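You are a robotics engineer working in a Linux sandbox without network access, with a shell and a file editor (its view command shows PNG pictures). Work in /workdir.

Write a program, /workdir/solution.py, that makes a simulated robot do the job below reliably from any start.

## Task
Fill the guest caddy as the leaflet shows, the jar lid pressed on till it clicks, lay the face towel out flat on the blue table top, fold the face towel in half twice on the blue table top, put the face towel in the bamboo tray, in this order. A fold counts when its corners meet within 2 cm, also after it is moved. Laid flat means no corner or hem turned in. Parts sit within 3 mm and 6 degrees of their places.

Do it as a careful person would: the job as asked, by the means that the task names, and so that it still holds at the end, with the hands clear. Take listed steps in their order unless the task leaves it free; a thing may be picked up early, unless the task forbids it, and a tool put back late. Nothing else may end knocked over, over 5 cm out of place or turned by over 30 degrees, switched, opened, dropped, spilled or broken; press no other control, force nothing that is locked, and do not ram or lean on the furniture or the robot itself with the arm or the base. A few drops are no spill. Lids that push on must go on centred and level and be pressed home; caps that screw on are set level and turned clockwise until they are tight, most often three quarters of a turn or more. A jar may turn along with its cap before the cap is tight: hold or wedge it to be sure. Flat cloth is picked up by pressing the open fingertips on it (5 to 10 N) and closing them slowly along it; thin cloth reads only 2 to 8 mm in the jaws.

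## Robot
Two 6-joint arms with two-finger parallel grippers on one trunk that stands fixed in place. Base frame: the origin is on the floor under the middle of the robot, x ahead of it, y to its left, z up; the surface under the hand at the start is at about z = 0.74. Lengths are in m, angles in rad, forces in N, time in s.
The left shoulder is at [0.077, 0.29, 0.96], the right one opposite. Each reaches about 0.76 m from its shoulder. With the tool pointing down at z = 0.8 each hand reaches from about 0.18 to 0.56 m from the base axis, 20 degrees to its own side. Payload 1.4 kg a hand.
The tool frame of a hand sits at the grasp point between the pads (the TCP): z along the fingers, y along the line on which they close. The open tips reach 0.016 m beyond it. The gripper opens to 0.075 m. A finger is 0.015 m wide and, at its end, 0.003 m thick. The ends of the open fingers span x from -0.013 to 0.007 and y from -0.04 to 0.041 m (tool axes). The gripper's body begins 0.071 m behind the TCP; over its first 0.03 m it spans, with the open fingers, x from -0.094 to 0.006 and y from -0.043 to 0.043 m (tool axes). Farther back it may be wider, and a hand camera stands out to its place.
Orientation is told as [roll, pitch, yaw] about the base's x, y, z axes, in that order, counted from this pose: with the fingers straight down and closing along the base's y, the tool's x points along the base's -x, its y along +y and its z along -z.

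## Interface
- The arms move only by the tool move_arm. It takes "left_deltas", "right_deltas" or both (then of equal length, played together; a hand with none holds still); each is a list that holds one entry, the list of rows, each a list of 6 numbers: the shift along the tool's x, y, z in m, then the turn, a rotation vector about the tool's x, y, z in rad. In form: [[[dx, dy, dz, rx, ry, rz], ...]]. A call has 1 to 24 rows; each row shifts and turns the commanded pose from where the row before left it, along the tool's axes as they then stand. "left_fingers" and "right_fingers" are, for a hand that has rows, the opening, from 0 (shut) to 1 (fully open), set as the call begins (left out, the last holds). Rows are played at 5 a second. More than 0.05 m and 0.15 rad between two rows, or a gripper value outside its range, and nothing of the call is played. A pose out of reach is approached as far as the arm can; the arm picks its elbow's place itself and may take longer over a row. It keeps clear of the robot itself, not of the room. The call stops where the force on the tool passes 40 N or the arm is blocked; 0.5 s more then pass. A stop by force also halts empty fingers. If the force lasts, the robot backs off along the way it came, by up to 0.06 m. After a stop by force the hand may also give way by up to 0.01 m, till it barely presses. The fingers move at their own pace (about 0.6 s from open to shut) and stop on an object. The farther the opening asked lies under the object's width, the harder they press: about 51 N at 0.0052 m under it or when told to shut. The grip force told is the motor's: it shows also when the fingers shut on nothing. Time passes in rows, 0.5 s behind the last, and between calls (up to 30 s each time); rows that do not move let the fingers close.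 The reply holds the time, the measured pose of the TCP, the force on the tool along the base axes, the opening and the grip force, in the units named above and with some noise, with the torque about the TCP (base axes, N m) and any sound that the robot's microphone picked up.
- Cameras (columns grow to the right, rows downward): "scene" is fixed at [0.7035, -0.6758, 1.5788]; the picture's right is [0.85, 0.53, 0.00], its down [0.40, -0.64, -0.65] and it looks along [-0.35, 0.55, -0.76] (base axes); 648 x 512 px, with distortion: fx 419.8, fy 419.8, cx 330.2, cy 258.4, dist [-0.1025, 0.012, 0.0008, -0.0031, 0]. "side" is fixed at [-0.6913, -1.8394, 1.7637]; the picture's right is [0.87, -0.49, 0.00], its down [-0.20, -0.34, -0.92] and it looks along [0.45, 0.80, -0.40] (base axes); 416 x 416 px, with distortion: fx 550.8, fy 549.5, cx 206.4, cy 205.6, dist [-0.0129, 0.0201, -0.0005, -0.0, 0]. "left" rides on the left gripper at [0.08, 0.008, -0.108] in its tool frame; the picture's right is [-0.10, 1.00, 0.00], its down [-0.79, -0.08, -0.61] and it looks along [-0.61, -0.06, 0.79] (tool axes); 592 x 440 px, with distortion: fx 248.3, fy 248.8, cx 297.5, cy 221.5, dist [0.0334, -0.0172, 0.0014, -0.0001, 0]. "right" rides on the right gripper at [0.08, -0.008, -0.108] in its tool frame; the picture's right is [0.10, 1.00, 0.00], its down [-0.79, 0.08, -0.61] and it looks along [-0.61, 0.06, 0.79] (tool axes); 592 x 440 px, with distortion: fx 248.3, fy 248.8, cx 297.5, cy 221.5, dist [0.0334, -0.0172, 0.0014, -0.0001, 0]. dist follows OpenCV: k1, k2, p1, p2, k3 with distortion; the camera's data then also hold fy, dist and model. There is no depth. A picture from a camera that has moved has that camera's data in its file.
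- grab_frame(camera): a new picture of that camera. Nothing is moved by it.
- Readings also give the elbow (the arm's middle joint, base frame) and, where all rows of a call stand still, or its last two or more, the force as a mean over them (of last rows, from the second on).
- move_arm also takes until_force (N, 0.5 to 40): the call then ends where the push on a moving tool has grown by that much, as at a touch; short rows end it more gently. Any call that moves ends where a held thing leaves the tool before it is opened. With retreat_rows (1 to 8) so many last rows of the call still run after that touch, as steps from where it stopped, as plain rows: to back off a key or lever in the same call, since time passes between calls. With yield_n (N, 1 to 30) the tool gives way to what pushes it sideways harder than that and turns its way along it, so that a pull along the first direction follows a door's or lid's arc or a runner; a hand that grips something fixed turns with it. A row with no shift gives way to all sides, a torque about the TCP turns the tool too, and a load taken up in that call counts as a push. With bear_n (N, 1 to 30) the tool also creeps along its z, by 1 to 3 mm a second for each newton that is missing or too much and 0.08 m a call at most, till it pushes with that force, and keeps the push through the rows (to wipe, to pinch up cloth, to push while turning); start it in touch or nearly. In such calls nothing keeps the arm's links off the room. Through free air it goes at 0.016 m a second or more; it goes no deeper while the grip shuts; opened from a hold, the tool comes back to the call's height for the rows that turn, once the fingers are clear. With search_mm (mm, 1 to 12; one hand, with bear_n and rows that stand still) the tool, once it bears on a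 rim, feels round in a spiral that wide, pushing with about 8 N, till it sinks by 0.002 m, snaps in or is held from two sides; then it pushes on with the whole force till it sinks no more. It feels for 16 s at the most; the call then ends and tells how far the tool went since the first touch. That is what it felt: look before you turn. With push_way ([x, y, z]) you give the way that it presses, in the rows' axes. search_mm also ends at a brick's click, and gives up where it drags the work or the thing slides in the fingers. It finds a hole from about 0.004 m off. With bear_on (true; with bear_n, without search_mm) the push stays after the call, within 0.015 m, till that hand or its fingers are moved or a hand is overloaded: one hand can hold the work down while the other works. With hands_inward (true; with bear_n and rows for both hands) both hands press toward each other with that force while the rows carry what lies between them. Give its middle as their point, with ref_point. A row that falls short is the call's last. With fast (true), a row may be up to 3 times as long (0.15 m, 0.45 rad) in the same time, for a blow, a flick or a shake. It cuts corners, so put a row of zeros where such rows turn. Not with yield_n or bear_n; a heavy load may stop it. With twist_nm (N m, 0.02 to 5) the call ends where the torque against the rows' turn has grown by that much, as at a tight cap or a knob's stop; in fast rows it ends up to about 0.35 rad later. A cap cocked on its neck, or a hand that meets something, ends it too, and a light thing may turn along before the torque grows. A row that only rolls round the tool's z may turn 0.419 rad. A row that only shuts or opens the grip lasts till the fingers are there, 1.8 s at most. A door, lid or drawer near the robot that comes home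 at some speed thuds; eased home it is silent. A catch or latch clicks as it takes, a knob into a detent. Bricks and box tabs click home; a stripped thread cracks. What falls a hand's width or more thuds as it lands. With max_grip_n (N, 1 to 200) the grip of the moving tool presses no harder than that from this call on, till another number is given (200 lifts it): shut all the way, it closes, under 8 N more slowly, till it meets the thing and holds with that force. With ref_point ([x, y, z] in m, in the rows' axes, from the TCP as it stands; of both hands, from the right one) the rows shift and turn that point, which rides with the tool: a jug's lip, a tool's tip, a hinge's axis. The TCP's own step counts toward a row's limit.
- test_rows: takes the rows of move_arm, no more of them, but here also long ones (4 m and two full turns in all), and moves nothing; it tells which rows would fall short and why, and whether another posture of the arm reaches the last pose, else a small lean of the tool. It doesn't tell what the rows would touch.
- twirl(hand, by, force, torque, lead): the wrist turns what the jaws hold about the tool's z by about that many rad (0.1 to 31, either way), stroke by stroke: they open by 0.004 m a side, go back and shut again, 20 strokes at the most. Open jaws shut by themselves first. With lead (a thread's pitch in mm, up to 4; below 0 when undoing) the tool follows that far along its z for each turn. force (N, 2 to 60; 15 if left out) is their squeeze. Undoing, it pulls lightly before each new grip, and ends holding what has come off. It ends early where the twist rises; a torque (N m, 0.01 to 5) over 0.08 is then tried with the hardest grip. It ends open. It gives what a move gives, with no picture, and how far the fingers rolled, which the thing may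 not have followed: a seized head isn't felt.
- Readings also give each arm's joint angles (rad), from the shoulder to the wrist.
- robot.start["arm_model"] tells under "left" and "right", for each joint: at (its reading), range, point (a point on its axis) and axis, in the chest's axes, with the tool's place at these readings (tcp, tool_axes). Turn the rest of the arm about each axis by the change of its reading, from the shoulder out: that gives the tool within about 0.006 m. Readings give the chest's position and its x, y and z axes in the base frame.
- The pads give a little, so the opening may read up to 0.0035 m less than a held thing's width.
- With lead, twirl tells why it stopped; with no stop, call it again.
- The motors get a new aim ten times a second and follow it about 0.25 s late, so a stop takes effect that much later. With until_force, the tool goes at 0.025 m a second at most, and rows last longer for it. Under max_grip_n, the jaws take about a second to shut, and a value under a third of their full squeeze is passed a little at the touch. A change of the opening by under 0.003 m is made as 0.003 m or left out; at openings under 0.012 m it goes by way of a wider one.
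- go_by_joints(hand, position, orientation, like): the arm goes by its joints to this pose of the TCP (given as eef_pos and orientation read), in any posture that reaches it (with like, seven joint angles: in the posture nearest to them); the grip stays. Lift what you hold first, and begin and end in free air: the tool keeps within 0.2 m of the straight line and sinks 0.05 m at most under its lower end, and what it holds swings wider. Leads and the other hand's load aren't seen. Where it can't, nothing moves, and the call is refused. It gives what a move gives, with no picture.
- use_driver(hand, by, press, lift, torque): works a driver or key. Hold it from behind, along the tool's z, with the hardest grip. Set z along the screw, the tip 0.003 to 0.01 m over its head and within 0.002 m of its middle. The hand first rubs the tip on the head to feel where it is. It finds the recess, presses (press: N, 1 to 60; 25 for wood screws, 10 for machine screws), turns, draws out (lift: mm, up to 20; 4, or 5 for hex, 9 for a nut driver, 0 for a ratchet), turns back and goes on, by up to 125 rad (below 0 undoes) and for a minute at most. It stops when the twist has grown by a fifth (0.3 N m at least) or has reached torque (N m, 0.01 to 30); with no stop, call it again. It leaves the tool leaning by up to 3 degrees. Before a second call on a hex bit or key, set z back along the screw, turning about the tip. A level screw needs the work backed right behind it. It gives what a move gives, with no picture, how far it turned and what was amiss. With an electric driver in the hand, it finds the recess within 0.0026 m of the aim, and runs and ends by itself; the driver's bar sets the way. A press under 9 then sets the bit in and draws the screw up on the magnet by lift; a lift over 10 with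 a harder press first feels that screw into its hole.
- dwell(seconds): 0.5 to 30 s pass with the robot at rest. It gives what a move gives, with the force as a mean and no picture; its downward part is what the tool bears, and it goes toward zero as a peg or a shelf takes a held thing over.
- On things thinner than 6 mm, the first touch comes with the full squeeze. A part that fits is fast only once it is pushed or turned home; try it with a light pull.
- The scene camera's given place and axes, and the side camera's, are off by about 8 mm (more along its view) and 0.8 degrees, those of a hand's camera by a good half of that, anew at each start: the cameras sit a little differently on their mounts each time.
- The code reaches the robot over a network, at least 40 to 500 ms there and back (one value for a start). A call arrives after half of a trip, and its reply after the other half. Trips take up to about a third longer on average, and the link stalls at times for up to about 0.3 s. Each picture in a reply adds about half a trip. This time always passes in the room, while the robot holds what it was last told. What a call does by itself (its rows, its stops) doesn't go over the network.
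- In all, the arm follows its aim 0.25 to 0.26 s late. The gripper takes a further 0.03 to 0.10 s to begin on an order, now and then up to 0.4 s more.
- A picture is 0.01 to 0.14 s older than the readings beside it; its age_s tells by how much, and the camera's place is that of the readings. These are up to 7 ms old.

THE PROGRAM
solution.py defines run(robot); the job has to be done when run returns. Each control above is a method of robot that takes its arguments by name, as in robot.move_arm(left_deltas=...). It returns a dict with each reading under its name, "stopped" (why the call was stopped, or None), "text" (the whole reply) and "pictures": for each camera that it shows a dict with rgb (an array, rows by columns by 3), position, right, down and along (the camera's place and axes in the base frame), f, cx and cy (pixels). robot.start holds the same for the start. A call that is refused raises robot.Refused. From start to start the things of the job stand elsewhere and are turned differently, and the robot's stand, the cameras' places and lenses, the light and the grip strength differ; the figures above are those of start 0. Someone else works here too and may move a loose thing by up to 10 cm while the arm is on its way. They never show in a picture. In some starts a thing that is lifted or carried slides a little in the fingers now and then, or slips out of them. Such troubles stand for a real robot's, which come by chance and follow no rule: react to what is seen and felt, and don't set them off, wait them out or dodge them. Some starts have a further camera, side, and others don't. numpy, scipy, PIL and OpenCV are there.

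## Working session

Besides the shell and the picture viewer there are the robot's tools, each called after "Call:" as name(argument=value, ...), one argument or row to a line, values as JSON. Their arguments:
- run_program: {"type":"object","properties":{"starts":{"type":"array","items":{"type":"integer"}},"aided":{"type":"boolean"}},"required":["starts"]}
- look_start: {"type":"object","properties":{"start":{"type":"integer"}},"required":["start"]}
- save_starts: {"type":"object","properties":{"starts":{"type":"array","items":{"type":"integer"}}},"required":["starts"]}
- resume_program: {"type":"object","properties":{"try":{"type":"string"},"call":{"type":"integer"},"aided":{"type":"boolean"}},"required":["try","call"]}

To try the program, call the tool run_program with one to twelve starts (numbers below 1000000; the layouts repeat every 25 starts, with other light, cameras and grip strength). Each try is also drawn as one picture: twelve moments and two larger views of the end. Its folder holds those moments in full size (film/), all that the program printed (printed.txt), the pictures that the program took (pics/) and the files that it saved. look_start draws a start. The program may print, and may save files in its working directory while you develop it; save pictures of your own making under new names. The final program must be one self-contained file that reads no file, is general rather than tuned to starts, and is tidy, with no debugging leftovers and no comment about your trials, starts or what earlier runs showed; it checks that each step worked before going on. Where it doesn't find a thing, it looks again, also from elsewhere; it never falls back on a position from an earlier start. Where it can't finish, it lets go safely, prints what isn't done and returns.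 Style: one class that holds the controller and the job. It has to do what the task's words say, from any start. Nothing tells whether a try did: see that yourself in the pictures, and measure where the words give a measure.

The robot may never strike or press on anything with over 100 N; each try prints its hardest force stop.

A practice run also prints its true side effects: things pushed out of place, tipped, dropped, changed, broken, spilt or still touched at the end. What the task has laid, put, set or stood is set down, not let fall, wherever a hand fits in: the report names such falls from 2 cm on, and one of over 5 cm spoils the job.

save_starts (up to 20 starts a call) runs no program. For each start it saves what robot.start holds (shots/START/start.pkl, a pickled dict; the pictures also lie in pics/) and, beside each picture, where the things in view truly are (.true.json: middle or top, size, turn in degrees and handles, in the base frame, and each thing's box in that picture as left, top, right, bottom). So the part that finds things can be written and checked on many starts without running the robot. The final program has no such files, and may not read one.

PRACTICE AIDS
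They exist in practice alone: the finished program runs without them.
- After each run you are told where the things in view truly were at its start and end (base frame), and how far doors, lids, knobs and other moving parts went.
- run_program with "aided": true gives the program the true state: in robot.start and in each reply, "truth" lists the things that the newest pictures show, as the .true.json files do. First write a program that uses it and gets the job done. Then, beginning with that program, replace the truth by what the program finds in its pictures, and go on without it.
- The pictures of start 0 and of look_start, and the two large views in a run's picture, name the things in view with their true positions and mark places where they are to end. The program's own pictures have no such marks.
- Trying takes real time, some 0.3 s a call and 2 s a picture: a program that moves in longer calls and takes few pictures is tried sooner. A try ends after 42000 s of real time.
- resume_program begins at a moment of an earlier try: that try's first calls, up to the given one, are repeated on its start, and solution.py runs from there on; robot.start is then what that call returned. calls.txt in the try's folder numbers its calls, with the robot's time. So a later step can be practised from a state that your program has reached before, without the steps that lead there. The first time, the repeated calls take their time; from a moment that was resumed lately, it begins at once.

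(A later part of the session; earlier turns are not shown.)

```bash
cd /workdir/dev; cat > t_ts.py <<'E'
# tray scoops in whole jobs
import re,glob,ast,sys,numpy as np
for d in sorted(sum((glob.glob('/workdir/runs/%s_start*'%r) for r in sys.argv[1:]),[])):
    s=d.split('/')[-1].replace('start','')[1:]; on=False; w=None
    for l in open(d+'/log.txt'):
        m=re.match(r'\[(\d+) \d+\] (\S+) (\[\[.*?\]\]) open (\S+) .*wide (\d+) \[(.*?)\] (.*)',l)
        if 'STEP tray' in l: on=True; out='%s@%s w%s y%s:'%(s,l[1:].split()[0],w,sorted((c[:,1]-c[:,1].min()).astype(int).tolist())); continue
        if on and 'TROUBLE tray' in l: out+=' !'+l.split('tray',1)[1].strip()[:22]
        if not m: continue
        c=np.array(ast.literal_eval(m[3]),float); w=m[5]
        if on: out+=' %s w%s j%s'%(m[2][5:],m[5],m[6].split(',')[1].strip())
        if m[2]=='tray.end': on=False; print(out)
E
python t_ts.py 043 044 046 047 048 049 050 051 052 053 | cut -c1-190; grep -n "def put_in_tray" src_050/70_towel.py; grep -h VARIANT ../runs/05[12]*/log.txt | grep tray | sort | uniq | head
```

```text
46_15@88 w70 y[0, 8, 17, 40]: s1 w65 j9.3 c2 w117 j7.7 c3 w175 j7.4 c4 w227 j7.4 end w229 j30.4
46_26@119 w61 y[0, 10, 12, 31]: s1 w67 j7.7 c2 w112 j6.8 c3 w103 j6.5 c4 w218 j6.5 end w238 j29.5
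46_56@87 w45 y[0, 4, 11, 34]: s1 w46 j6.2 c2 w104 j4.9 c3 w203 j4.9 c4 w203 j4.9 end w203 j29.7
47_15@132 w16 y[0, 3, 3, 14]: s1 w15 j8.1 c2 w30 j7.7 c4 w28 j7.7 c6 w9 j7.7 c8 w11 j29.8 end w11 j29.8
47_31@122 w24 y[0, 5, 6, 22]: s1 w20 j7.0 c2 w27 j6.6 c4 w23 j6.6 c6 w18 j6.6 c8 w19 j29.7 end w19 j29.7
47_56@123 w194 y[0, 12, 24, 194]: s1 w193 j3.0 c2 w218 j2.7 c4 w280 j2.7 c6 w276 j2.7 c8 w276 j29.7 end w276 j29.7
47_6@104 w23 y[0, 6, 7, 22]: s1 w20 j6.8 c2 w21 j6.5 c4 w19 j6.5 c6 w17 j6.5 c8 w16 j29.6 end w16 j29.6
47_65@179 w21 y[0, 7, 7, 21]: s1 w14 j5.9 c2 w93 j5.9 c4 w102 j5.6 c6 w161 j5.6 c8 w159 j29.7 end w159 j29.7
47_76@163 w64 y[0, 8, 11, 30]: s1 w64 j9.9 c2 w66 j9.0 c4 w66 j8.7 c6 w67 j8.7 c8 w73 j29.9 end w73 j29.9
47_81@127 w26 y[0, 8, 9, 24]: s1 w18 j8.4 c2 w23 j6.8 c4 w34 j5.6 c6 w21 j5.6 c8 w24 j29.5 end w24 j29.5
48_31@137 w14 y[0, 3, 8, 12]: s1 w16 j8.8 c2 w17 j7.7 c4 w23 j7.7 c6 w19 j7.7 c8 w19 j29.7 end w19 j29.7
48_40@199 w213 y[0, 9, 11, 211]: s1 w211 j3.1 c2 w178 j2.7 c4 w275 j2.7 c6 w283 j2.7 c8 w283 j29.6 end w283 j29.6
48_51@160 w225 y[0, 4, 17, 215]: s1 w213 j6.1 c2 w136 j4.0 c4 w145 j2.9 c6 w229 j2.9 c8 w246 j29.8 end w246 j29.8
48_6@122 w20 y[0, 5, 6, 20]: s1 w23 j8.2 c2 w20 j7.8 c4 w24 j7.8 c6 w17 j8.2 c8 w17 j29.9 end w17 j29.9
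48_76@122 w24 y[0, 4, 4, 24]: s1 w19 j8.4 c2 w27 j7.8 c4 w29 j7.5 c6 w17 j7.5 c8 w13 j29.6 end w13 j29.6
48_81@141 w19 y[0, 3, 10, 18]: s1 w12 j8.1 c2 w16 j7.7 c4 w21 j7.7 c6 w15 j7.7 c8 w21 j29.8 end w21 j29.8
49_38@302 w16 y[0, 3, 8, 15]: s1 w13 j7.9 c2 w27 j7.7 c3 w28 j7.6 c4 w12 j7.4 end w12 j30.4
52_100@383 w17 y[0, 2, 2, 15]: s1 w15 j6.8 c2 w83 j6.8 c3 w78 j6.8 c4 w181 j6.8 end w181 j29.6
52_101@301 w20 y[0, 9, 13, 19]: s1 w19 j8.4 c2 w25 j7.8 c3 w22 j7.8 c4 w14 j7.8 end w14 j29.8
52_122@281 w26 y[0, 5, 13, 21]: s1 w25 j8.6 c2 w35 j7.6 c3 w31 j7.6 c4 w15 j7.6 end w24 j29.5
53_130@445 w65 y[0, 30, 31, 38]: !missed a layer of the  end w63 j41.8
53_130@463 w63 y[0, 15, 20, 28]: !missed a layer of the  end w63 j41.2
53_130@481 w63 y[0, 1, 20, 25]: s1 w63 j7.7 c2 w66 j7.4 c3 w129 j7.4 c4 w172 j7.4 end w181 j30.4
53_132@285 w36 y[0, 6, 17, 20]: !missed a layer of the  end w38 j42.1
53_132@301 w38 y[0, 4, 13, 18]: !missed a layer of the  end w32 j41.4
53_132@317 w32 y[0, 1, 9, 11]: !missed a layer of the  end w35 j41.6
53_140@229 w132 y[0, 31, 38, 129]: !missed a layer of the  end w131 j41.6
53_140@248 w131 y[0, 32, 55, 129]: !missed a layer of the  end w131 j41.5
53_140@266 w131 y[0, 31, 57, 129]: !missed a layer of the  end w130 j41.6
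53_142@481 w36 y[0, 1, 12, 17]: !missed a layer of the  end w37 j41.2
53_142@499 w37 y[0, 1, 8, 17]: s1 w40 j9.0 c2 w65 j7.0 c3 w40 j7.0 c4 w172 j7.0 end w185 j30.0
53_143@373 w21 y[0, 2, 4, 20]: s1 w12 j8.9 c2 w12 j7.8 c3 w17 j7.8 c4 w12 j7.9 end w11 j29.9
428:    def put_in_tray(self, quarter, square, far=0.055, put_roll=0.5, opening=0.052, roll=0.45, depth=0.026):
```

```bash
cd /workdir/dev; grep -h TRIAL ../runs/054_start{215,226,190}/log.txt | grep '"tray"' | python -c "
import sys,json
for l in sys.stdin:
    R=json.loads(l.split('TRIAL',1)[1]); print(R['call'],R['P']['mode'],R.get('pics'),R.get('jaws'))" | head -30
```

```text
188 C None None
333 C [340, 342, 344, 346] [4.3]
352 C [361, 363, 365, 367] [7.9, 7.6]
375 Q [382, 384] [6.8]
390 A [399, 401] [6.1]
407 A [415, 417] [2.2]
423 C None None
134 C [139, 141, 143, 145] [9.1, 8.3]
153 C [160, 162, 164, 166] [10.4, 7.0]
174 Q [183, 185] [15.3, 9.9]
193 B [200, 202, 204] [15.6, 8.6]
212 B [221, 223, 225] [12.5, 0.0]
233 Q None [3.9]
246 A None [8.1]
434 B None [2.6]
448 A None [13.8, 9.1]
463 C None [13.8, 3.9]
481 B None [14.3, 9.4]
415 Q [423, 425] [4.2]
431 B [440, 442, 444] [4.2]
```

```bash
cd /workdir/dev; python t_f3.py 054 | cut -c1-175; cat > t_ridge.py <<'E'
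from lib import *
import re,ast
rows=[]
for d in sorted(glob.glob('/workdir/runs/%s_start*'%sys.argv[1])):
    r=d.split('/')[-1]; L=open(d+'/log.txt').read().split('\n'); D=None
    for i,l in enumerate(L):
        m=re.match(r'\[(\d+) \d+\] RIDGE (\w+) (\[\[.*?\]\]) (\[.*?\])',l)
        if not m: continue
        D=D or run_log(r); S=states(r); k=max(s for s in S if s<=int(m[1])); J=job_at(D,S,k); J.robot.r=D['calls'][int(m[1])-1][2]; h=m[2]; v=J.look(h)
        ends=np.array(ast.literal_eval(m[3]))/1e3; t=np.array(towel_truth(J.robot.r)['own_corners'])
        rows.append(dict(r=r[9:],call=int(m[1]),h=h,ends=ends,tip=J.tip(h),t=t,cl=cloth_outline([v]),
             end=next(np.array(ast.literal_eval(re.search(r'(\[\[.*?\]\])',x)[1]))/1e3 for x in L[i:] if 'f1.end' in x)))
pickle.dump(rows,open('/tmp/ridge.pkl','wb'))
E
python t_ridge.py 054
```

```text
54_115@89 z  0  0  3  0  L n121 f105 R n128 f126 drawn 24 40 18 20 j4.0,4.5 yaw -0.02 | end L b148 t139 R b128 t136  z  2  6  0  3 yaw 0.33 y  11   7 [1]
54_115@242 z  0  0  0 15  L n133 f122 R n126 f122 drawn 17 25 14 20 j3.7,4.5 yaw -0.16 | end L b131 t137 R b131 t135  z  0  5  1 20 yaw 0.28 y   5   8 [1]
54_151@144 z  3  0  3  0  L n128 f128 R n108 f121 drawn 18 18 37 25 j3.6,3.9 yaw -0.09 | end L b135 t140 R b122 t146  z  0  5  2  0 yaw 0.00 y   9   9 [1]
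54_151@243 z  0  0 13  0  L n126 f124 R n123 f118 drawn 16 18 15 35 j3.6,3.1 yaw -0.02 | end L b134 t143 R b141 t143  z  0  4  0  6 yaw 0.02 y   0   1 [1]
54_156@78 z  0  0  3  0  L n127 f127 R n131 f122 drawn 16 20 14 22 j3.7,3.1 yaw  0.07 | end L b188 t209 R b309 t320  z 57 54  0  0 yaw -0.18 y  14  18 []
54_156@174 z 10  0  0  0  L n124 f122 R n116 f122 drawn 17 28 31 23 j3.4,4.1 yaw  0.00 | end L b133 t139 R b118 t135  z  0  5  1  0 yaw 0.30 y   7   9 [1]
54_156@331 z  9  0  2  0  L n125 f125 R n127 f125 drawn 19 18 23 20 j3.7,3.2 yaw -0.01 | end L b131 t142 R b130 t137  z  0  7  0  5 yaw 0.31 y  -2  -4 [1]
54_176@88 z  4  0-16 11  L n125 f128 R n130 f117 drawn 21 20 13 16 j3.6,3.6 yaw -0.20 | end L b134 t143 R b136 t135  z  0  6  0 17 yaw -0.01 y   6   5 [1]
54_176@219 z 11  0  7 15  L n119 f125 R n126 f117 drawn 23 25 18 20 j3.9,3.6 yaw -0.01 | end L b131 t137 R b134 t135  z  0  4  0 20 yaw -0.01 y   3   9 [1]
54_181@111 z  0  0  9  0  L n127 f126 R n126 f126 drawn 19 21 14 19 j3.9,3.9 yaw  0.00 | end L b140 t146 R b133 t140  z  0  5  0  0 yaw 0.32 y   4   6 [1]
54_181@246 z  7  2 12 18  L n123 f123 R n114 f125 drawn 20 22 32 12 j3.6,3.6 yaw -0.14 | end L b123 t141 R b145 t140  z  0  7  0  3 yaw 0.30 y -18 -17 [1]
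54_181@361 z  0  0  7  0  L n132 f122 R n125 f128 drawn 17 24 17 20 j3.9,3.9 yaw -0.00 | end L b142 t144 R b137 t142  z  0  6  0  5 yaw 0.30 y   0   0 [1]
54_190@58 z  8  0  7  0  L n125 f107 R n123 f126 drawn 17 37 17  1 j4.0,3.8 yaw  0.13 | end L b142 t133 R b125 t144  z  0  5  0  0 yaw 0.32 y  12  15 [1]
54_190@229 z 10  0  0  0  L n125 f121 R n124 f126 drawn 19 22 16 24 j4.2,3.9 yaw  0.08 | end L b141 t130 R b131 t144  z  0  6  4  7 yaw 0.33 y  12  12 [1]
54_190@369 z  4  6  0  1  L n130 f125 R n121 f127 drawn 15 20 21 25 j4.6,4.7 yaw  0.33 | end L b128 t140 R b132 t138  z  1 12  0  8 yaw 0.29 y  -7  -3 [1]
54_201@103 z  0  0-12  0  L n125 f128 R n132 f119 drawn 23 20 19 10 j3.6,3.0 yaw -0.15 | end L b130 t134 R b141 t146  z  0  6  0  2 yaw -0.02 y   3   5 [1]
54_201@262 z 10  0  7  0  L n119 f127 R n123 f126 drawn 20 23 22 21 j3.6,3.6 yaw -0.01 | end L b137 t143 R b130 t139  z  0  5  0  5 yaw 0.02 y   0   0 [1]
54_201@423 z  5  0  0  0  L n126 f129 R n126 f128 drawn 18 19 18 20 j3.6,3.6 yaw  0.06 | end L b143 t147 R b132 t138  z  0  6  0  4 yaw 0.03 y   2   2 [1]
54_206@101 z  0  0  0  0  L n125 f126 R n126 f121 drawn 16 22 22 25 j3.8,4.4 yaw  0.07 | end L b132 t138 R b133 t139  z  0  5  0  0 yaw 0.26 y   4   5 [1]
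54_206@343 z 10  2  2  0  L n125 f130 R n115 f122 drawn 16 21 30 19 j3.5,4.2 yaw -0.02 | end L b128 t135 R b123 t133  z  0  8  0  1 yaw 0.26 y   7   7 [1]
54_215@142 z  3  0  2  0  L n130 f120 R n124 f123 drawn 17 23 19 28 j4.0,4.0 yaw  0.04 | end L b140 t140 R b124 t139  z  3  9  0  0 yaw 0.28 y   4   5 [1]
54_215@292 z  0  0  9  0  L n130 f124 R n122 f125 drawn 18 20 20 26 j4.0,4.3 yaw -0.07 | end L b132 t136 R b130 t136  z  0  6  0  4 yaw 0.33 y   0   4 [1]
54_226@93 z 10  0  9 11  L n122 f126 R n128 f122 drawn 22 20 16 19 j3.6,3.9 yaw -0.12 | end L b133 t136 R b141 t145  z  0  5  0 18 yaw -0.06 y   4   9 [1]
54_226@393 z  6  0 -9  0  L n124 f126 R n127 f125 drawn 20 22 19 21 j4.2,3.9 yaw -0.16 | end L b137 t143 R b135 t139  z  0  6  0  6 yaw 0.07 y   0  -2 [1]
54_231@117 z  0 10  7  0  L n129 f121 R n121 f127 drawn 20 21 23 21 j3.9,3.9 yaw  0.00 | end L b138 t141 R b128 t134  z  0 15  0  5 yaw 0.31 y  -5  -3 [1]
```

```bash
cd /workdir/dev; cat > t_half.py <<'E'
# outline of the once-folded towel against the truth
from lib import *
import re,ast
rows=[]
for d in sorted(sum((glob.glob('/workdir/runs/%s_start*'%r) for r in sys.argv[1:]),[])):
    r=d.split('/')[-1]; L=open(d+'/log.txt').read().split('\n'); D=None
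    for i,l in enumerate(L):
        m=re.match(r'\[(\d+) \d+\] (f1|f2|tray)\.end (\[\[.*?\]\]) open (\S+)',l)
        if not m: continue
        nx=next((x for x in L[i:] if 'see_towel' in x),None)
        if not nx or not .2<float(m[4])<.56: continue
        D=D or run_log(r); S=states(r); a,b=int(m[1]),int(nx[1:].split()[0]); views=[]
        for k in sorted(S):
            if a<k<=b:
                J=job_at(D,S,k); n=k
                while n+1<=b and n+1 not in S and D['calls'][n][1].get('camera')==D['calls'][k-1][1].get('camera'): n+=1
                h=D['calls'][k-1][1]['camera']; J.robot.r=min((D['calls'][j-1][2] for j in range(k,n+1)),key=lambda rr:glare(make_view(rr['pictures'][h]))); views.append(J.look(h))
        t=np.array(towel_truth(J.robot.r)['own_corners'])
        z=CLOTH+dict(f1=.003,f2=.008,tray=.012)[m[2]]; cl=cloth_outline(views,z)
        if cl is None: continue
        im,px=top(views,cl.middle,.2 if m[2]=='f1' else .11,z,1000 if m[2]=='f1' else 2000)
        rows.append(dict(r=r.replace('_start','_'),call=b,kind=m[2],t=t,cl=cl,im=im,n=len(views),px=px(t)))
pickle.dump(rows,open('/tmp/half.pkl','wb'))
E
time python t_half.py 052 053 054; cat > t_half2.py <<'E'
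from lib import *
out=[]
for R in pickle.load(open('/tmp/half.pkl','rb')):
    if R['kind']!='f1': continue
    q=quadrangle(R['cl']); t=R['t']
    if q is None: continue
    d=norm(t[:,None,:2]-t[:,:2]); w=np.sort(d,1)[:,1].max()*1e3
    if w>60: continue
    c=q.corners; u=unit(c[0]-c[1]); a=-turned_left(u); i=np.argsort(t[:,:2]@u); t=t[i]; Rr=t[:2][np.argsort(t[:2,2])]; Ll=t[2:][np.argsort(t[2:,2])]
    f=lambda v:'%3d,%3d'%(v[:2]@a*1e3,v[:2]@u*1e3)
    out.append('%2d %s@%d n%d L %s R %s sides %s miss %s fit %2d area %.0f far-near %3d R-L %3d'%(w,R['r'],R['call'],R['n'],f(Ll[1]-Ll[0]),f(Rr[1]-Rr[0]),np.round(q.sides*1e3).astype(int),np.round(q.missing*1e3).astype(int),q.misfit*1e3,R['cl'].area*1e4,(q.sides[2]-q.sides[0])*1e3,(q.sides[1]-q.sides[3])*1e3))
print('\n'.join(sorted(out)))
E
python t_half2.py
```

```text
Traceback (most recent call last):
  File "/workdir/dev/t_half.py", line 12, in <module>
    D=D or run_log(r); S=states(r); a,b=int(m[1]),int(nx[1:].split()[0]); views=[]
                                                  ~~~^^^^^^^^^^^^^^^^^^^
ValueError: invalid literal for int() with base 10: 'cloth'

real	0m1.575s
user	0m1.596s
sys	0m0.201s
Traceback (most recent call last):
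  File "/workdir/dev/t_half2.py", line 3, in <module>
    for R in pickle.load(open('/tmp/half.pkl','rb')):
                         ~~~~^^^^^^^^^^^^^^^^^^^^^^
FileNotFoundError: [Errno 2] No such file or directory: '/tmp/half.pkl'
```

```bash
cd /workdir/dev; sed -i "s/if 'see_towel' in x)/if '] see_towel' in x)/" t_half.py; time python t_half.py 052 053 054; python t_half2.py
```

```text
 4 054_181@374 n1 L   2,  0 R   4,  0 sides [302 151 299 153] miss [3 1 6 7] fit  4 area 457 far-near  -3 R-L  -1
 5 053_129@426 n2 L   4,  4 R   2,  2 sides [297 154 301 143] miss [2 3 6 4] fit  5 area 442 far-near   4 R-L  10
 5 053_142@736 n1 L   4,  3 R   5,  1 sides [303 150 299 149] miss [0 4 9 6] fit  6 area 449 far-near  -3 R-L   1
 6 054_201@435 n1 L   4,  2 R   6,  2 sides [298 146 300 153] miss [3 1 7 6] fit  5 area 446 far-near   1 R-L  -6
 6 054_226@406 n1 L   6,  0 R   3, -2 sides [298 146 304 152] miss [0 2 9 8] fit  7 area 447 far-near   6 R-L  -5
 7 052_100@364 n1 L   6, -1 R   2,  0 sides [296 152 303 152] miss [3 2 8 6] fit  6 area 454 far-near   6 R-L   0
 7 053_145@205 n1 L   7,  0 R  -1,  0 sides [294 152 299 147] miss [ 1  2 11  5] fit  8 area 443 far-near   4 R-L   5
 7 054_201@116 n1 L   3,  3 R   5,  5 sides [298 154 301 141] miss [ 5  4 10  6] fit  6 area 439 far-near   3 R-L  12
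 7 054_215@305 n1 L   4,  0 R   6,  4 sides [296 153 302 147] miss [2 3 9 6] fit  6 area 447 far-near   5 R-L   6
 7 054_231@130 n1 L   2, -5 R   6, -3 sides [304 144 299 152] miss [9 2 7 2] fit  8 area 445 far-near  -4 R-L  -7
 8 053_140@441 n1 L   7, -3 R   4,  0 sides [299 152 300 150] miss [1 4 6 9] fit  6 area 452 far-near   1 R-L   2
 8 054_206@114 n1 L   5,  4 R   6,  5 sides [299 150 303 147] miss [ 3  1 11  6] fit  7 area 448 far-near   4 R-L   2
 9 053_130@263 n1 L   8,  4 R   4,  5 sides [301 154 300 144] miss [5 5 9 5] fit  6 area 446 far-near   0 R-L  10
 9 053_133@229 n1 L   2,  4 R   7,  5 sides [301 154 304 150] miss [ 2  4 11  7] fit  7 area 457 far-near   2 R-L   3
 9 053_133@405 n1 L   8,  4 R   3,  1 sides [302 152 305 149] miss [4 2 7 5] fit  5 area 456 far-near   3 R-L   3
 9 053_143@354 n1 L   5,  0 R   9,  2 sides [306 149 300 148] miss [6 3 9 5] fit  6 area 448 far-near  -6 R-L   1
 9 054_115@255 n1 L   5,  5 R   4,  8 sides [305 151 300 147] miss [2 0 2 5] fit  5 area 451 far-near  -4 R-L   3
 9 054_151@255 n1 L   8,  0 R   2,  1 sides [309 148 293 152] miss [8 2 5 7] fit 10 area 446 far-near -16 R-L  -4
 9 054_176@231 n1 L   5,  3 R   1,  9 sides [301 152 302 145] miss [2 1 8 7] fit  7 area 448 far-near   0 R-L   7
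 9 054_181@124 n1 L   5,  4 R   7,  6 sides [304 149 300 152] miss [ 3 10 10  5] fit  8 area 452 far-near  -4 R-L  -2
 9 054_201@274 n1 L   5,  0 R   8,  0 sides [300 148 301 150] miss [2 2 8 6] fit  6 area 448 far-near   0 R-L  -1
10 052_122@264 n1 L  -6,  8 R   4,  7 sides [299 150 302 149] miss [ 6  4 10  7] fit  7 area 447 far-near   2 R-L   1
10 054_176@101 n1 L   8,  6 R  -1,  5 sides [298 146 302 151] miss [ 5  0 10  7] fit  7 area 448 far-near   4 R-L  -5
10 054_226@106 n1 L   2,  4 R   4,  9 sides [296 155 302 142] miss [ 4  2 10  7] fit  6 area 442 far-near   5 R-L  12
11 054_156@344 n1 L  10, -2 R   7, -4 sides [297 147 301 150] miss [2 2 7 5] fit  8 area 445 far-near   3 R-L  -3
12 053_129@219 n2 L  -7, 10 R   4,  7 sides [296 151 302 146] miss [2 5 9 7] fit  6 area 444 far-near   6 R-L   5
12 054_206@356 n1 L   6,  7 R  10,  7 sides [300 145 303 148] miss [ 4  2 11  8] fit  9 area 441 far-near   3 R-L  -2
13 052_101@282 n1 L  11,  0 R  12,  4 sides [298 150 302 150] miss [3 2 8 6] fit  6 area 450 far-near   3 R-L   0
13 053_145@350 n1 L   5,-10 R  -8,-11 sides [302 148 305 150] miss [ 4  6  7 10] fit  6 area 448 far-near   2 R-L  -2
13 054_190@382 n1 L  11, -7 R   6, -3 sides [301 151 299 148] miss [3 2 6 3] fit  4 area 450 far-near  -2 R-L   3
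14 054_115@102 n1 L  -8, 11 R   7,  7 sides [304 146 305 151] miss [ 7  6 10  8] fit  7 area 446 far-near   0 R-L  -4
15 053_126@398 n1 L   8,-11 R -11,-10 sides [304 147 303 151] miss [ 2  3 10  9] fit  7 area 449 far-near   0 R-L  -4
15 053_145@527 n1 L   6,  1 R  15,  1 sides [301 150 299 147] miss [1 3 8 2] fit  6 area 445 far-near  -2 R-L   2
15 054_215@155 n1 L   0,  4 R  14,  5 sides [303 149 304 151] miss [ 0  1 11  5] fit  7 area 455 far-near   0 R-L  -1
17 054_190@242 n1 L -10, 12 R  12, 12 sides [304 154 305 146] miss [ 8  0  8 10] fit  8 area 454 far-near   0 R-L   8
19 054_156@187 n1 L   6,  7 R -17, -9 sides [303 141 304 151] miss [ 3  4 10  9] fit  7 area 439 far-near   0 R-L  -9
24 054_190@71 n1 L  -9, 12 R  18, 15 sides [302 152 306 147] miss [ 6  2 13 11] fit  9 area 453 far-near   4 R-L   4
25 054_151@157 n1 L   5,  9 R -23, -9 sides [304 151 305 147] miss [ 1  3 10  5] fit  8 area 454 far-near   1 R-L   3
25 054_181@259 n1 L  18,-18 R  -5,-17 sides [305 149 310 152] miss [ 4  6  8 13] fit  9 area 458 far-near   5 R-L  -3
27 053_140@101 n1 L   0, 11 R  24, 12 sides [309 147 306 149] miss [ 4  6 13  9] fit  9 area 452 far-near  -2 R-L  -2
33 053_132@250 n1 L -29, 14 R   1, 11 sides [303 146 306 152] miss [ 1  1  6 13] fit 10 area 453 far-near   2 R-L  -5
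40 053_140@209 n1 L  11,-19 R -34,-20 sides [304 151 303 144] miss [ 9  5 13 14] fit 12 area 445 far-near   0 R-L   6
41 053_126@134 n1 L  38,  1 R -41,  1 sides [297 148 305 143] miss [ 2  1  6 12] fit  8 area 437 far-near   8 R-L   4
42 053_126@255 n2 L  38,-18 R  18,-15 sides [298 130 309 136] miss [ 3  3  9 16] fit 13 area 401 far-near  10 R-L  -5
46 053_131@163 n1 L -45,  9 R -26, 10 sides [305 145 307 139] miss [ 7  7 11 10] fit  8 area 430 far-near   2 R-L   6
46 053_131@316 n1 L -44, 10 R -25, 12 sides [302 140 307 142] miss [ 8  6  9 10] fit  8 area 423 far-near   5 R-L  -2
47 054_156@93 n2 L   7, 46 R   2,-20 sides [103 248  78 306] miss [17  3  2 12] fit 15 area 239 far-near -24 R-L -57
49 053_142@464 n1 L -48, 10 R   2,-15 sides [307 132 303 145] miss [ 6  2 13  9] fit  9 area 419 far-near  -3 R-L -12
50 053_130@407 n2 L   9,-26 R  35,-35 sides [302 131 310 150] miss [ 2  2 14 15] fit 12 area 428 far-near   8 R-L -19
real	0m33.507s
user	0m32.369s
sys	0m2.330s
```

```bash
cd /workdir/dev; cat > t_h3.py <<'E'
from lib import *
ims=[]
want=sys.argv[2:]
for R in pickle.load(open('/tmp/half.pkl','rb')):
    if '%s@%d'%(R['r'],R['call']) in want or R['kind'] in want:
        o=R['im'].copy(); g=o[...,2].astype(np.float32); m=(o[...,0].astype(int)<o[...,2]*.5); med=np.median(g[m])
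        o=np.dstack([np.clip(128+(g/med-1)*600,0,255)*m+200*~m]*3).astype(np.uint8)
        for p in R['px']: dots(o,p,1,(0,0,255),2)
        ims.append(cv2.putText(o,'%s@%d'%(R['r'],R['call']),(5,20),0,.6,(0,0,255),2))
cols=int(sys.argv[1])
while len(ims)%cols: ims.append(ims[0]*0)
cv2.imwrite('/workdir/view/a.png',np.vstack([np.hstack(ims[i:i+cols]) for i in range(0,len(ims),cols)]))
E
python t_h3.py 4 054_181@374 054_201@435 054_215@305 054_215@155 054_190@242 054_156@187 054_190@71 054_151@157 054_181@259 053_140@101 053_132@250 053_131@163
```

```text
Traceback (most recent call last):
  File "/workdir/dev/t_h3.py", line 12, in <module>
    cv2.imwrite('/workdir/view/a.png',np.vstack([np.hstack(ims[i:i+cols]) for i in range(0,len(ims),cols)]))
                                                 ~~~~~~~~~^^^^^^^^^^^^^^^
ValueError: all the input array dimensions except for the concatenation axis must match exactly, but along dimension 0, the array at index 0 has size 401 and the array at index 1 has size 400
```

View /workdir/view/a.png

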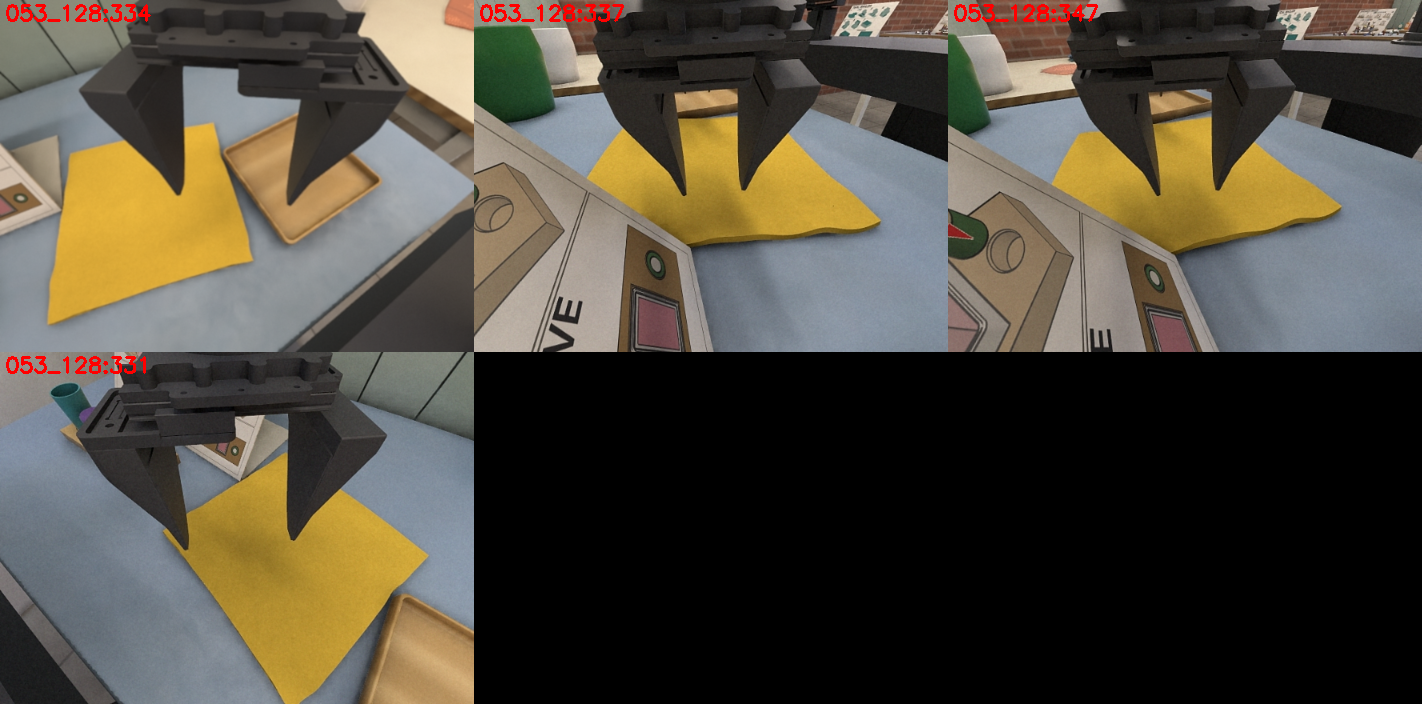

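```bash
cd /workdir/dev; sed -i "s/o=R\['im'\].copy()/o=R['im'][:400,:400].copy() if R['kind']=='f1' else R['im'][:440,:440].copy()/" t_h3.py; python t_h3.py 4 054_181@374 054_201@435 054_215@305 054_215@155 054_190@242 054_156@187 054_190@71 054_151@157 054_181@259 053_140@101 053_132@250 053_131@163
```

```text
(no output)
```

View /workdir/view/a.png

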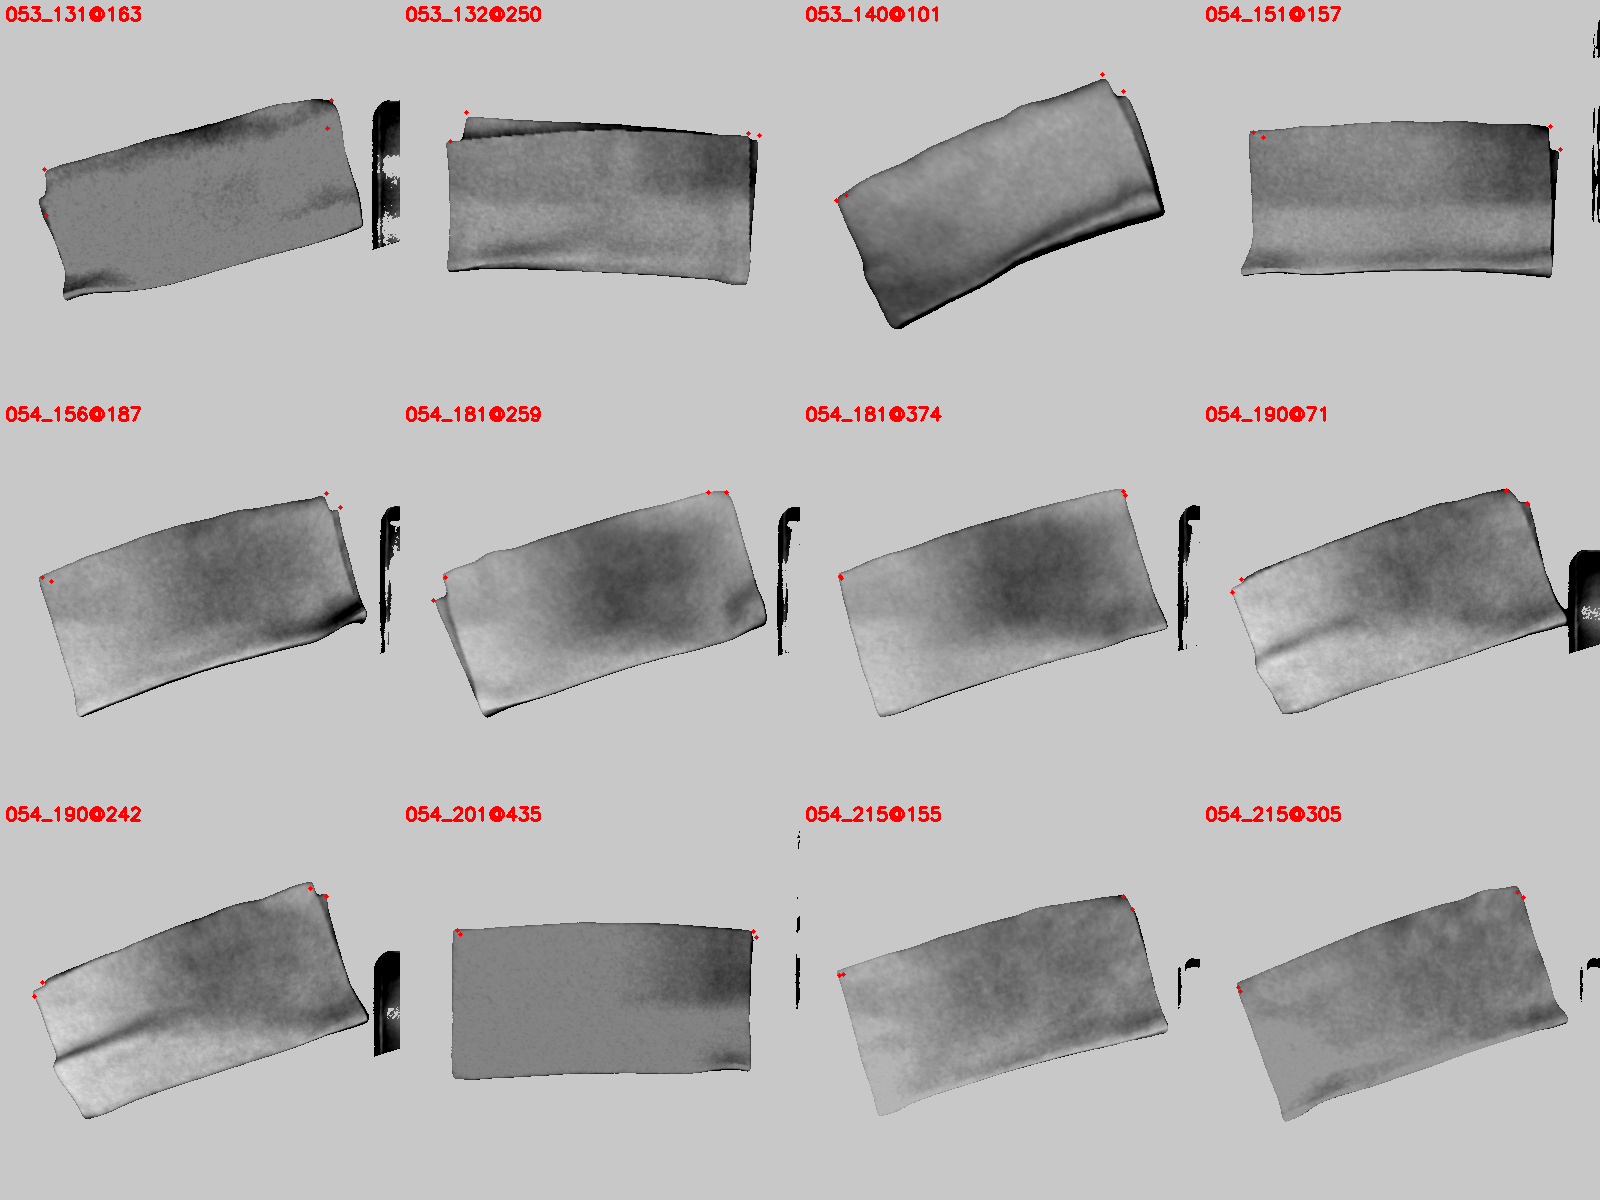

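```bash
cd /workdir/dev; cat > t_half3.py <<'E'
from lib import *
def notch(cloth,corners,i,win):
    sides=unit(np.array([corners[i-1],corners[(i+1)%4]])-corners[i])
    local=(cloth.points-corners[i])@np.linalg.inv(sides); local=local[(np.abs(local)<win).all(1)]
    local=local-local.min(0)
    return local.sum(1).min()
def defect(cloth,corners,i,win):
    p=cloth.points[norm(cloth.points-corners[i])<win]; h=cv2.convexHull((p*1e3).astype(np.float32))
    return max(cv2.pointPolygonTest(h,tuple(x*1e3),True) for x in p)
out=[]
for R in pickle.load(open('/tmp/half.pkl','rb')):
    if R['kind']!=sys.argv[1]: continue
    q=quadrangle(R['cl']); t=R['t']
    if q is None: continue
    d=norm(t[:,None,:2]-t[:,:2]); w=np.sort(d,1)[:,1].max()*1e3 if R['kind']=='f1' else d.max()*1e3
    if w>70: continue
    c=q.corners; u=unit(c[0]-c[1]); a=-turned_left(u); i=np.argsort(t[:,:2]@u); t=t[i]; Rr=t[:2][np.argsort(t[:2,2])]; Ll=t[2:][np.argsort(t[2:,2])]
    f=lambda v:'%3d,%3d'%(v[:2]@a*1e3,v[:2]@u*1e3)
    I=(3,2) if R['kind']=='f1' else (2,) if R['kind']=='f2' else (1,)
    s='L %s R %s'%(f(Ll[1]-Ll[0]),f(Rr[1]-Rr[0])) if R['kind']=='f1' else ' '.join(f(x-t[np.argmin(t[:,2])]) for x in t[np.argsort(t[:,2])][1:])+' sides %s miss %s fit %d'%(np.round(q.sides*1e3).astype(int),np.round(q.missing*1e3).astype(int),q.misfit*1e3)
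    out.append('%2d %s@%d %s '%(w,R['r'],R['call'],s)+' | '.join(' '.join('%4.1f'%(notch(R['cl'],c,i,win)*1e3) for i in I) for win in (.03,.045))+' | '+' '.join('%4.1f'%defect(R['cl'],c,i,.05) for i in I))
print('\n'.join(sorted(out)))
E
python t_half3.py f1; python t_half3.py f2;  python t_half3.py tray
```

```text
 4 054_181@374 L   2,  0 R   4,  0  6.9  5.3 |  8.1  5.7 |  0.6  0.7
 5 053_129@426 L   4,  4 R   2,  2  3.5  4.1 |  4.3  4.8 |  0.6  0.5
 5 053_142@736 L   4,  3 R   5,  1  5.1  8.3 |  5.7  9.7 |  0.7  0.5
 6 054_201@435 L   4,  2 R   6,  2  3.7  6.8 |  5.1  7.8 |  0.8  0.9
 6 054_226@406 L   6,  0 R   3, -2  5.4  9.3 |  6.7 10.1 |  0.8  0.6
 7 052_100@364 L   6, -1 R   2,  0  5.4  6.4 |  7.3  7.9 |  1.2  0.7
 7 053_145@205 L   7,  0 R  -1,  0  4.3  7.2 |  5.3  9.7 |  0.6  0.6
 7 054_201@116 L   3,  3 R   5,  5  4.3 11.4 |  5.5 12.6 |  1.1  0.6
 7 054_215@305 L   4,  0 R   6,  4  5.6  9.7 |  6.5 10.5 |  0.4  0.7
 7 054_231@130 L   2, -5 R   6, -3  4.2  5.9 |  4.2  6.6 |  1.2  0.6
 8 053_140@441 L   7, -3 R   4,  0  8.1  5.7 | 10.0  5.8 |  0.2  0.2
 8 054_206@114 L   5,  4 R   6,  5  4.4 12.0 |  6.3 13.1 |  0.8  0.2
 9 053_130@263 L   8,  4 R   4,  5  4.1  9.3 |  5.0 10.0 |  0.4  0.7
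 9 053_133@229 L   2,  4 R   7,  5  4.6 11.4 |  6.7 12.1 |  0.9  0.7
 9 053_133@405 L   8,  4 R   3,  1  6.6  6.3 |  7.0  7.0 |  0.6  0.7
 9 053_143@354 L   5,  0 R   9,  2  5.3  9.1 |  5.3 10.2 |  0.5  0.7
 9 054_115@255 L   5,  5 R   4,  8  4.8  2.4 |  5.9  2.5 |  0.5  1.0
 9 054_151@255 L   8,  0 R   2,  1  7.4  5.1 |  9.1  5.1 |  0.4  0.8
 9 054_176@231 L   5,  3 R   1,  9  7.9  8.9 |  8.7 10.3 |  0.5  1.1
 9 054_181@124 L   5,  4 R   7,  6  4.7 12.7 |  5.9 13.6 |  0.9  0.6
 9 054_201@274 L   5,  0 R   8,  0  7.1  6.0 |  7.4  7.5 |  0.7  0.5
10 052_122@264 L  -6,  8 R   4,  7  7.0 11.2 |  7.0 12.2 |  1.6  0.5
10 054_176@101 L   8,  6 R  -1,  5  4.7  9.2 |  6.0 10.4 |  1.5  0.5
10 054_226@106 L   2,  4 R   4,  9  6.0 10.9 |  7.9 11.6 |  0.6  0.8
11 054_156@344 L  10, -2 R   7, -4  3.6  5.0 |  4.9  6.3 |  1.0  0.4
12 053_129@219 L  -7, 10 R   4,  7  7.8  8.8 |  7.8  9.5 |  0.5  2.4
12 054_206@356 L   6,  7 R  10,  7  5.0 13.1 |  6.7 13.8 |  0.6  1.4
13 052_101@282 L  11,  0 R  12,  4  6.1  7.5 |  6.8  9.3 |  0.7  0.8
13 053_145@350 L   5,-10 R  -8,-11 12.1  6.8 | 13.5  7.6 |  1.0  0.8
13 054_190@382 L  11, -7 R   6, -3  4.7  5.6 |  4.7  5.7 |  2.2  0.6
14 054_115@102 L  -8, 11 R   7,  7  7.9 11.7 |  7.9 13.7 |  0.9  1.2
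15 053_126@398 L   8,-11 R -11,-10 13.3 12.2 | 13.3 12.4 |  0.6  1.8
15 053_145@527 L   6,  1 R  15,  1  4.4  8.2 |  4.4  9.3 |  0.6  0.5
15 054_215@155 L   0,  4 R  14,  5  4.8 11.1 |  5.4 13.2 |  0.5  0.4
17 054_190@242 L -10, 12 R  12, 12  9.8 12.9 | 10.6 12.9 |  1.6  3.3
19 054_156@187 L   6,  7 R -17, -9  6.6 12.9 |  9.1 14.6 |  0.6  3.2
24 054_190@71 L  -9, 12 R  18, 15  9.9 19.0 | 10.7 19.8 |  1.0  2.8
25 054_151@157 L   5,  9 R -23, -9  4.4 12.3 |  6.3 16.4 |  1.3  4.9
25 054_181@259 L  18,-18 R  -5,-17 18.5  9.6 | 20.4 10.2 |  7.2  0.3
27 053_140@101 L   0, 11 R  24, 12  9.0 14.5 | 10.1 18.7 |  0.2  4.1
33 053_132@250 L -29, 14 R   1, 11 21.5  7.9 | 21.7  7.9 |  8.2  1.0
40 053_140@209 L  11,-19 R -34,-20 18.7 12.2 | 18.7 23.9 |  4.9  8.5
41 053_126@134 L  38,  1 R -41,  1 15.1  5.3 | 17.1  6.9 |  0.4  0.7
42 053_126@255 L  38,-18 R  18,-15 23.4  9.0 | 23.6 10.5 |  6.0  0.7
46 053_131@163 L -45,  9 R -26, 10 16.7 13.0 | 17.7 15.3 |  3.7  0.6
46 053_131@316 L -44, 10 R -25, 12 14.4  8.1 | 16.1  8.4 |  2.4  0.4
47 054_156@93 L   7, 46 R   2,-20 19.6  5.3 | 19.6  7.7 |  4.4  1.4
49 053_142@464 L -48, 10 R   2,-15 13.2 14.7 | 17.5 14.7 |  3.8  2.5
50 053_130@407 L   9,-26 R  35,-35 16.2 11.5 | 17.3 13.3 |  3.7  0.9
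16 052_100@383   1,  0   2, -1  -5, 12 sides [149 149 157 148] miss [5 2 3 4] fit 3  3.3 |  4.7 |  1.3
20 052_101@301  12,  5   2, -8  -7,  9 sides [152 156 157 147] miss [ 4 10  8  9] fit 8 10.5 | 10.5 |  1.7
20 053_143@373   9,  3   6,  1   6, 19 sides [149 148 158 152] miss [6 4 5 8] fit 5  7.4 |  7.4 |  1.0
25 052_122@281   5,  8 -12, -5   1, 16 sides [149 147 160 155] miss [ 5  2 11  5] fit 8 17.0 | 18.2 |  0.9
35 053_142@481   4,-12  17,-11 -13,  5 sides [150 151 157 143] miss [ 2  7  4 12] fit 9  5.8 |  6.0 |  0.6
36 053_132@285   1, 11 -22, -7   5, 14 sides [152 154 159 161] miss [ 3  3 11  5] fit 8 19.8 | 19.9 |  3.0
65 053_130@445  38,-36  65, -1  57, -7 sides [156 151 158 169] miss [ 2  7 15 10] fit 14 27.5 | 28.2 |  7.7
11 053_143@396  -6, -9  -6, -9   4, -8 sides [161 167 177 140] miss [ 6  4  7 11] fit 8  9.7 |  9.7 |  2.0
13 052_101@322   2, 13  -8,  7   3,  8 sides [151 175 155 165] miss [ 3  6 15 17] fit 12 10.0 | 10.6 |  0.5
24 052_122@306  -2, -8 -13,  6   5, -7 sides [156 184 165 156] miss [ 9 12  8 11] fit 9 15.5 | 18.5 |  1.1
31 053_132@317   2,  8 -17, -4   9, 12 sides [150 151 156 160] miss [ 4  4 12  4] fit 9  6.1 |  6.1 |  0.3
35 053_132@335   3,  6 -17, -7  11, 12 sides [150 150 157 160] miss [ 4  5 14  4] fit 10  7.5 |  7.5 |  1.0
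36 053_142@499   3,-16  18,-17 -17, -8 sides [150 150 150 142] miss [ 2  9  2 12] fit 8 10.6 | 11.2 |  1.1
37 053_132@301   4,  9 -19, -6  10, 15 sides [150 150 158 160] miss [ 3  4 13  5] fit 10  6.4 |  6.4 |  0.7
62 053_130@463  40,-33  54,-21  61,-10 sides [155 151 144 166] miss [ 4  6 10  8] fit 7  6.0 |  7.6 |  1.0
63 053_130@481 -42, 34   8, -3  19, 18 sides [152 141 145 160] miss [4 4 9 8] fit 7  5.0 |  6.2 |  0.7
```

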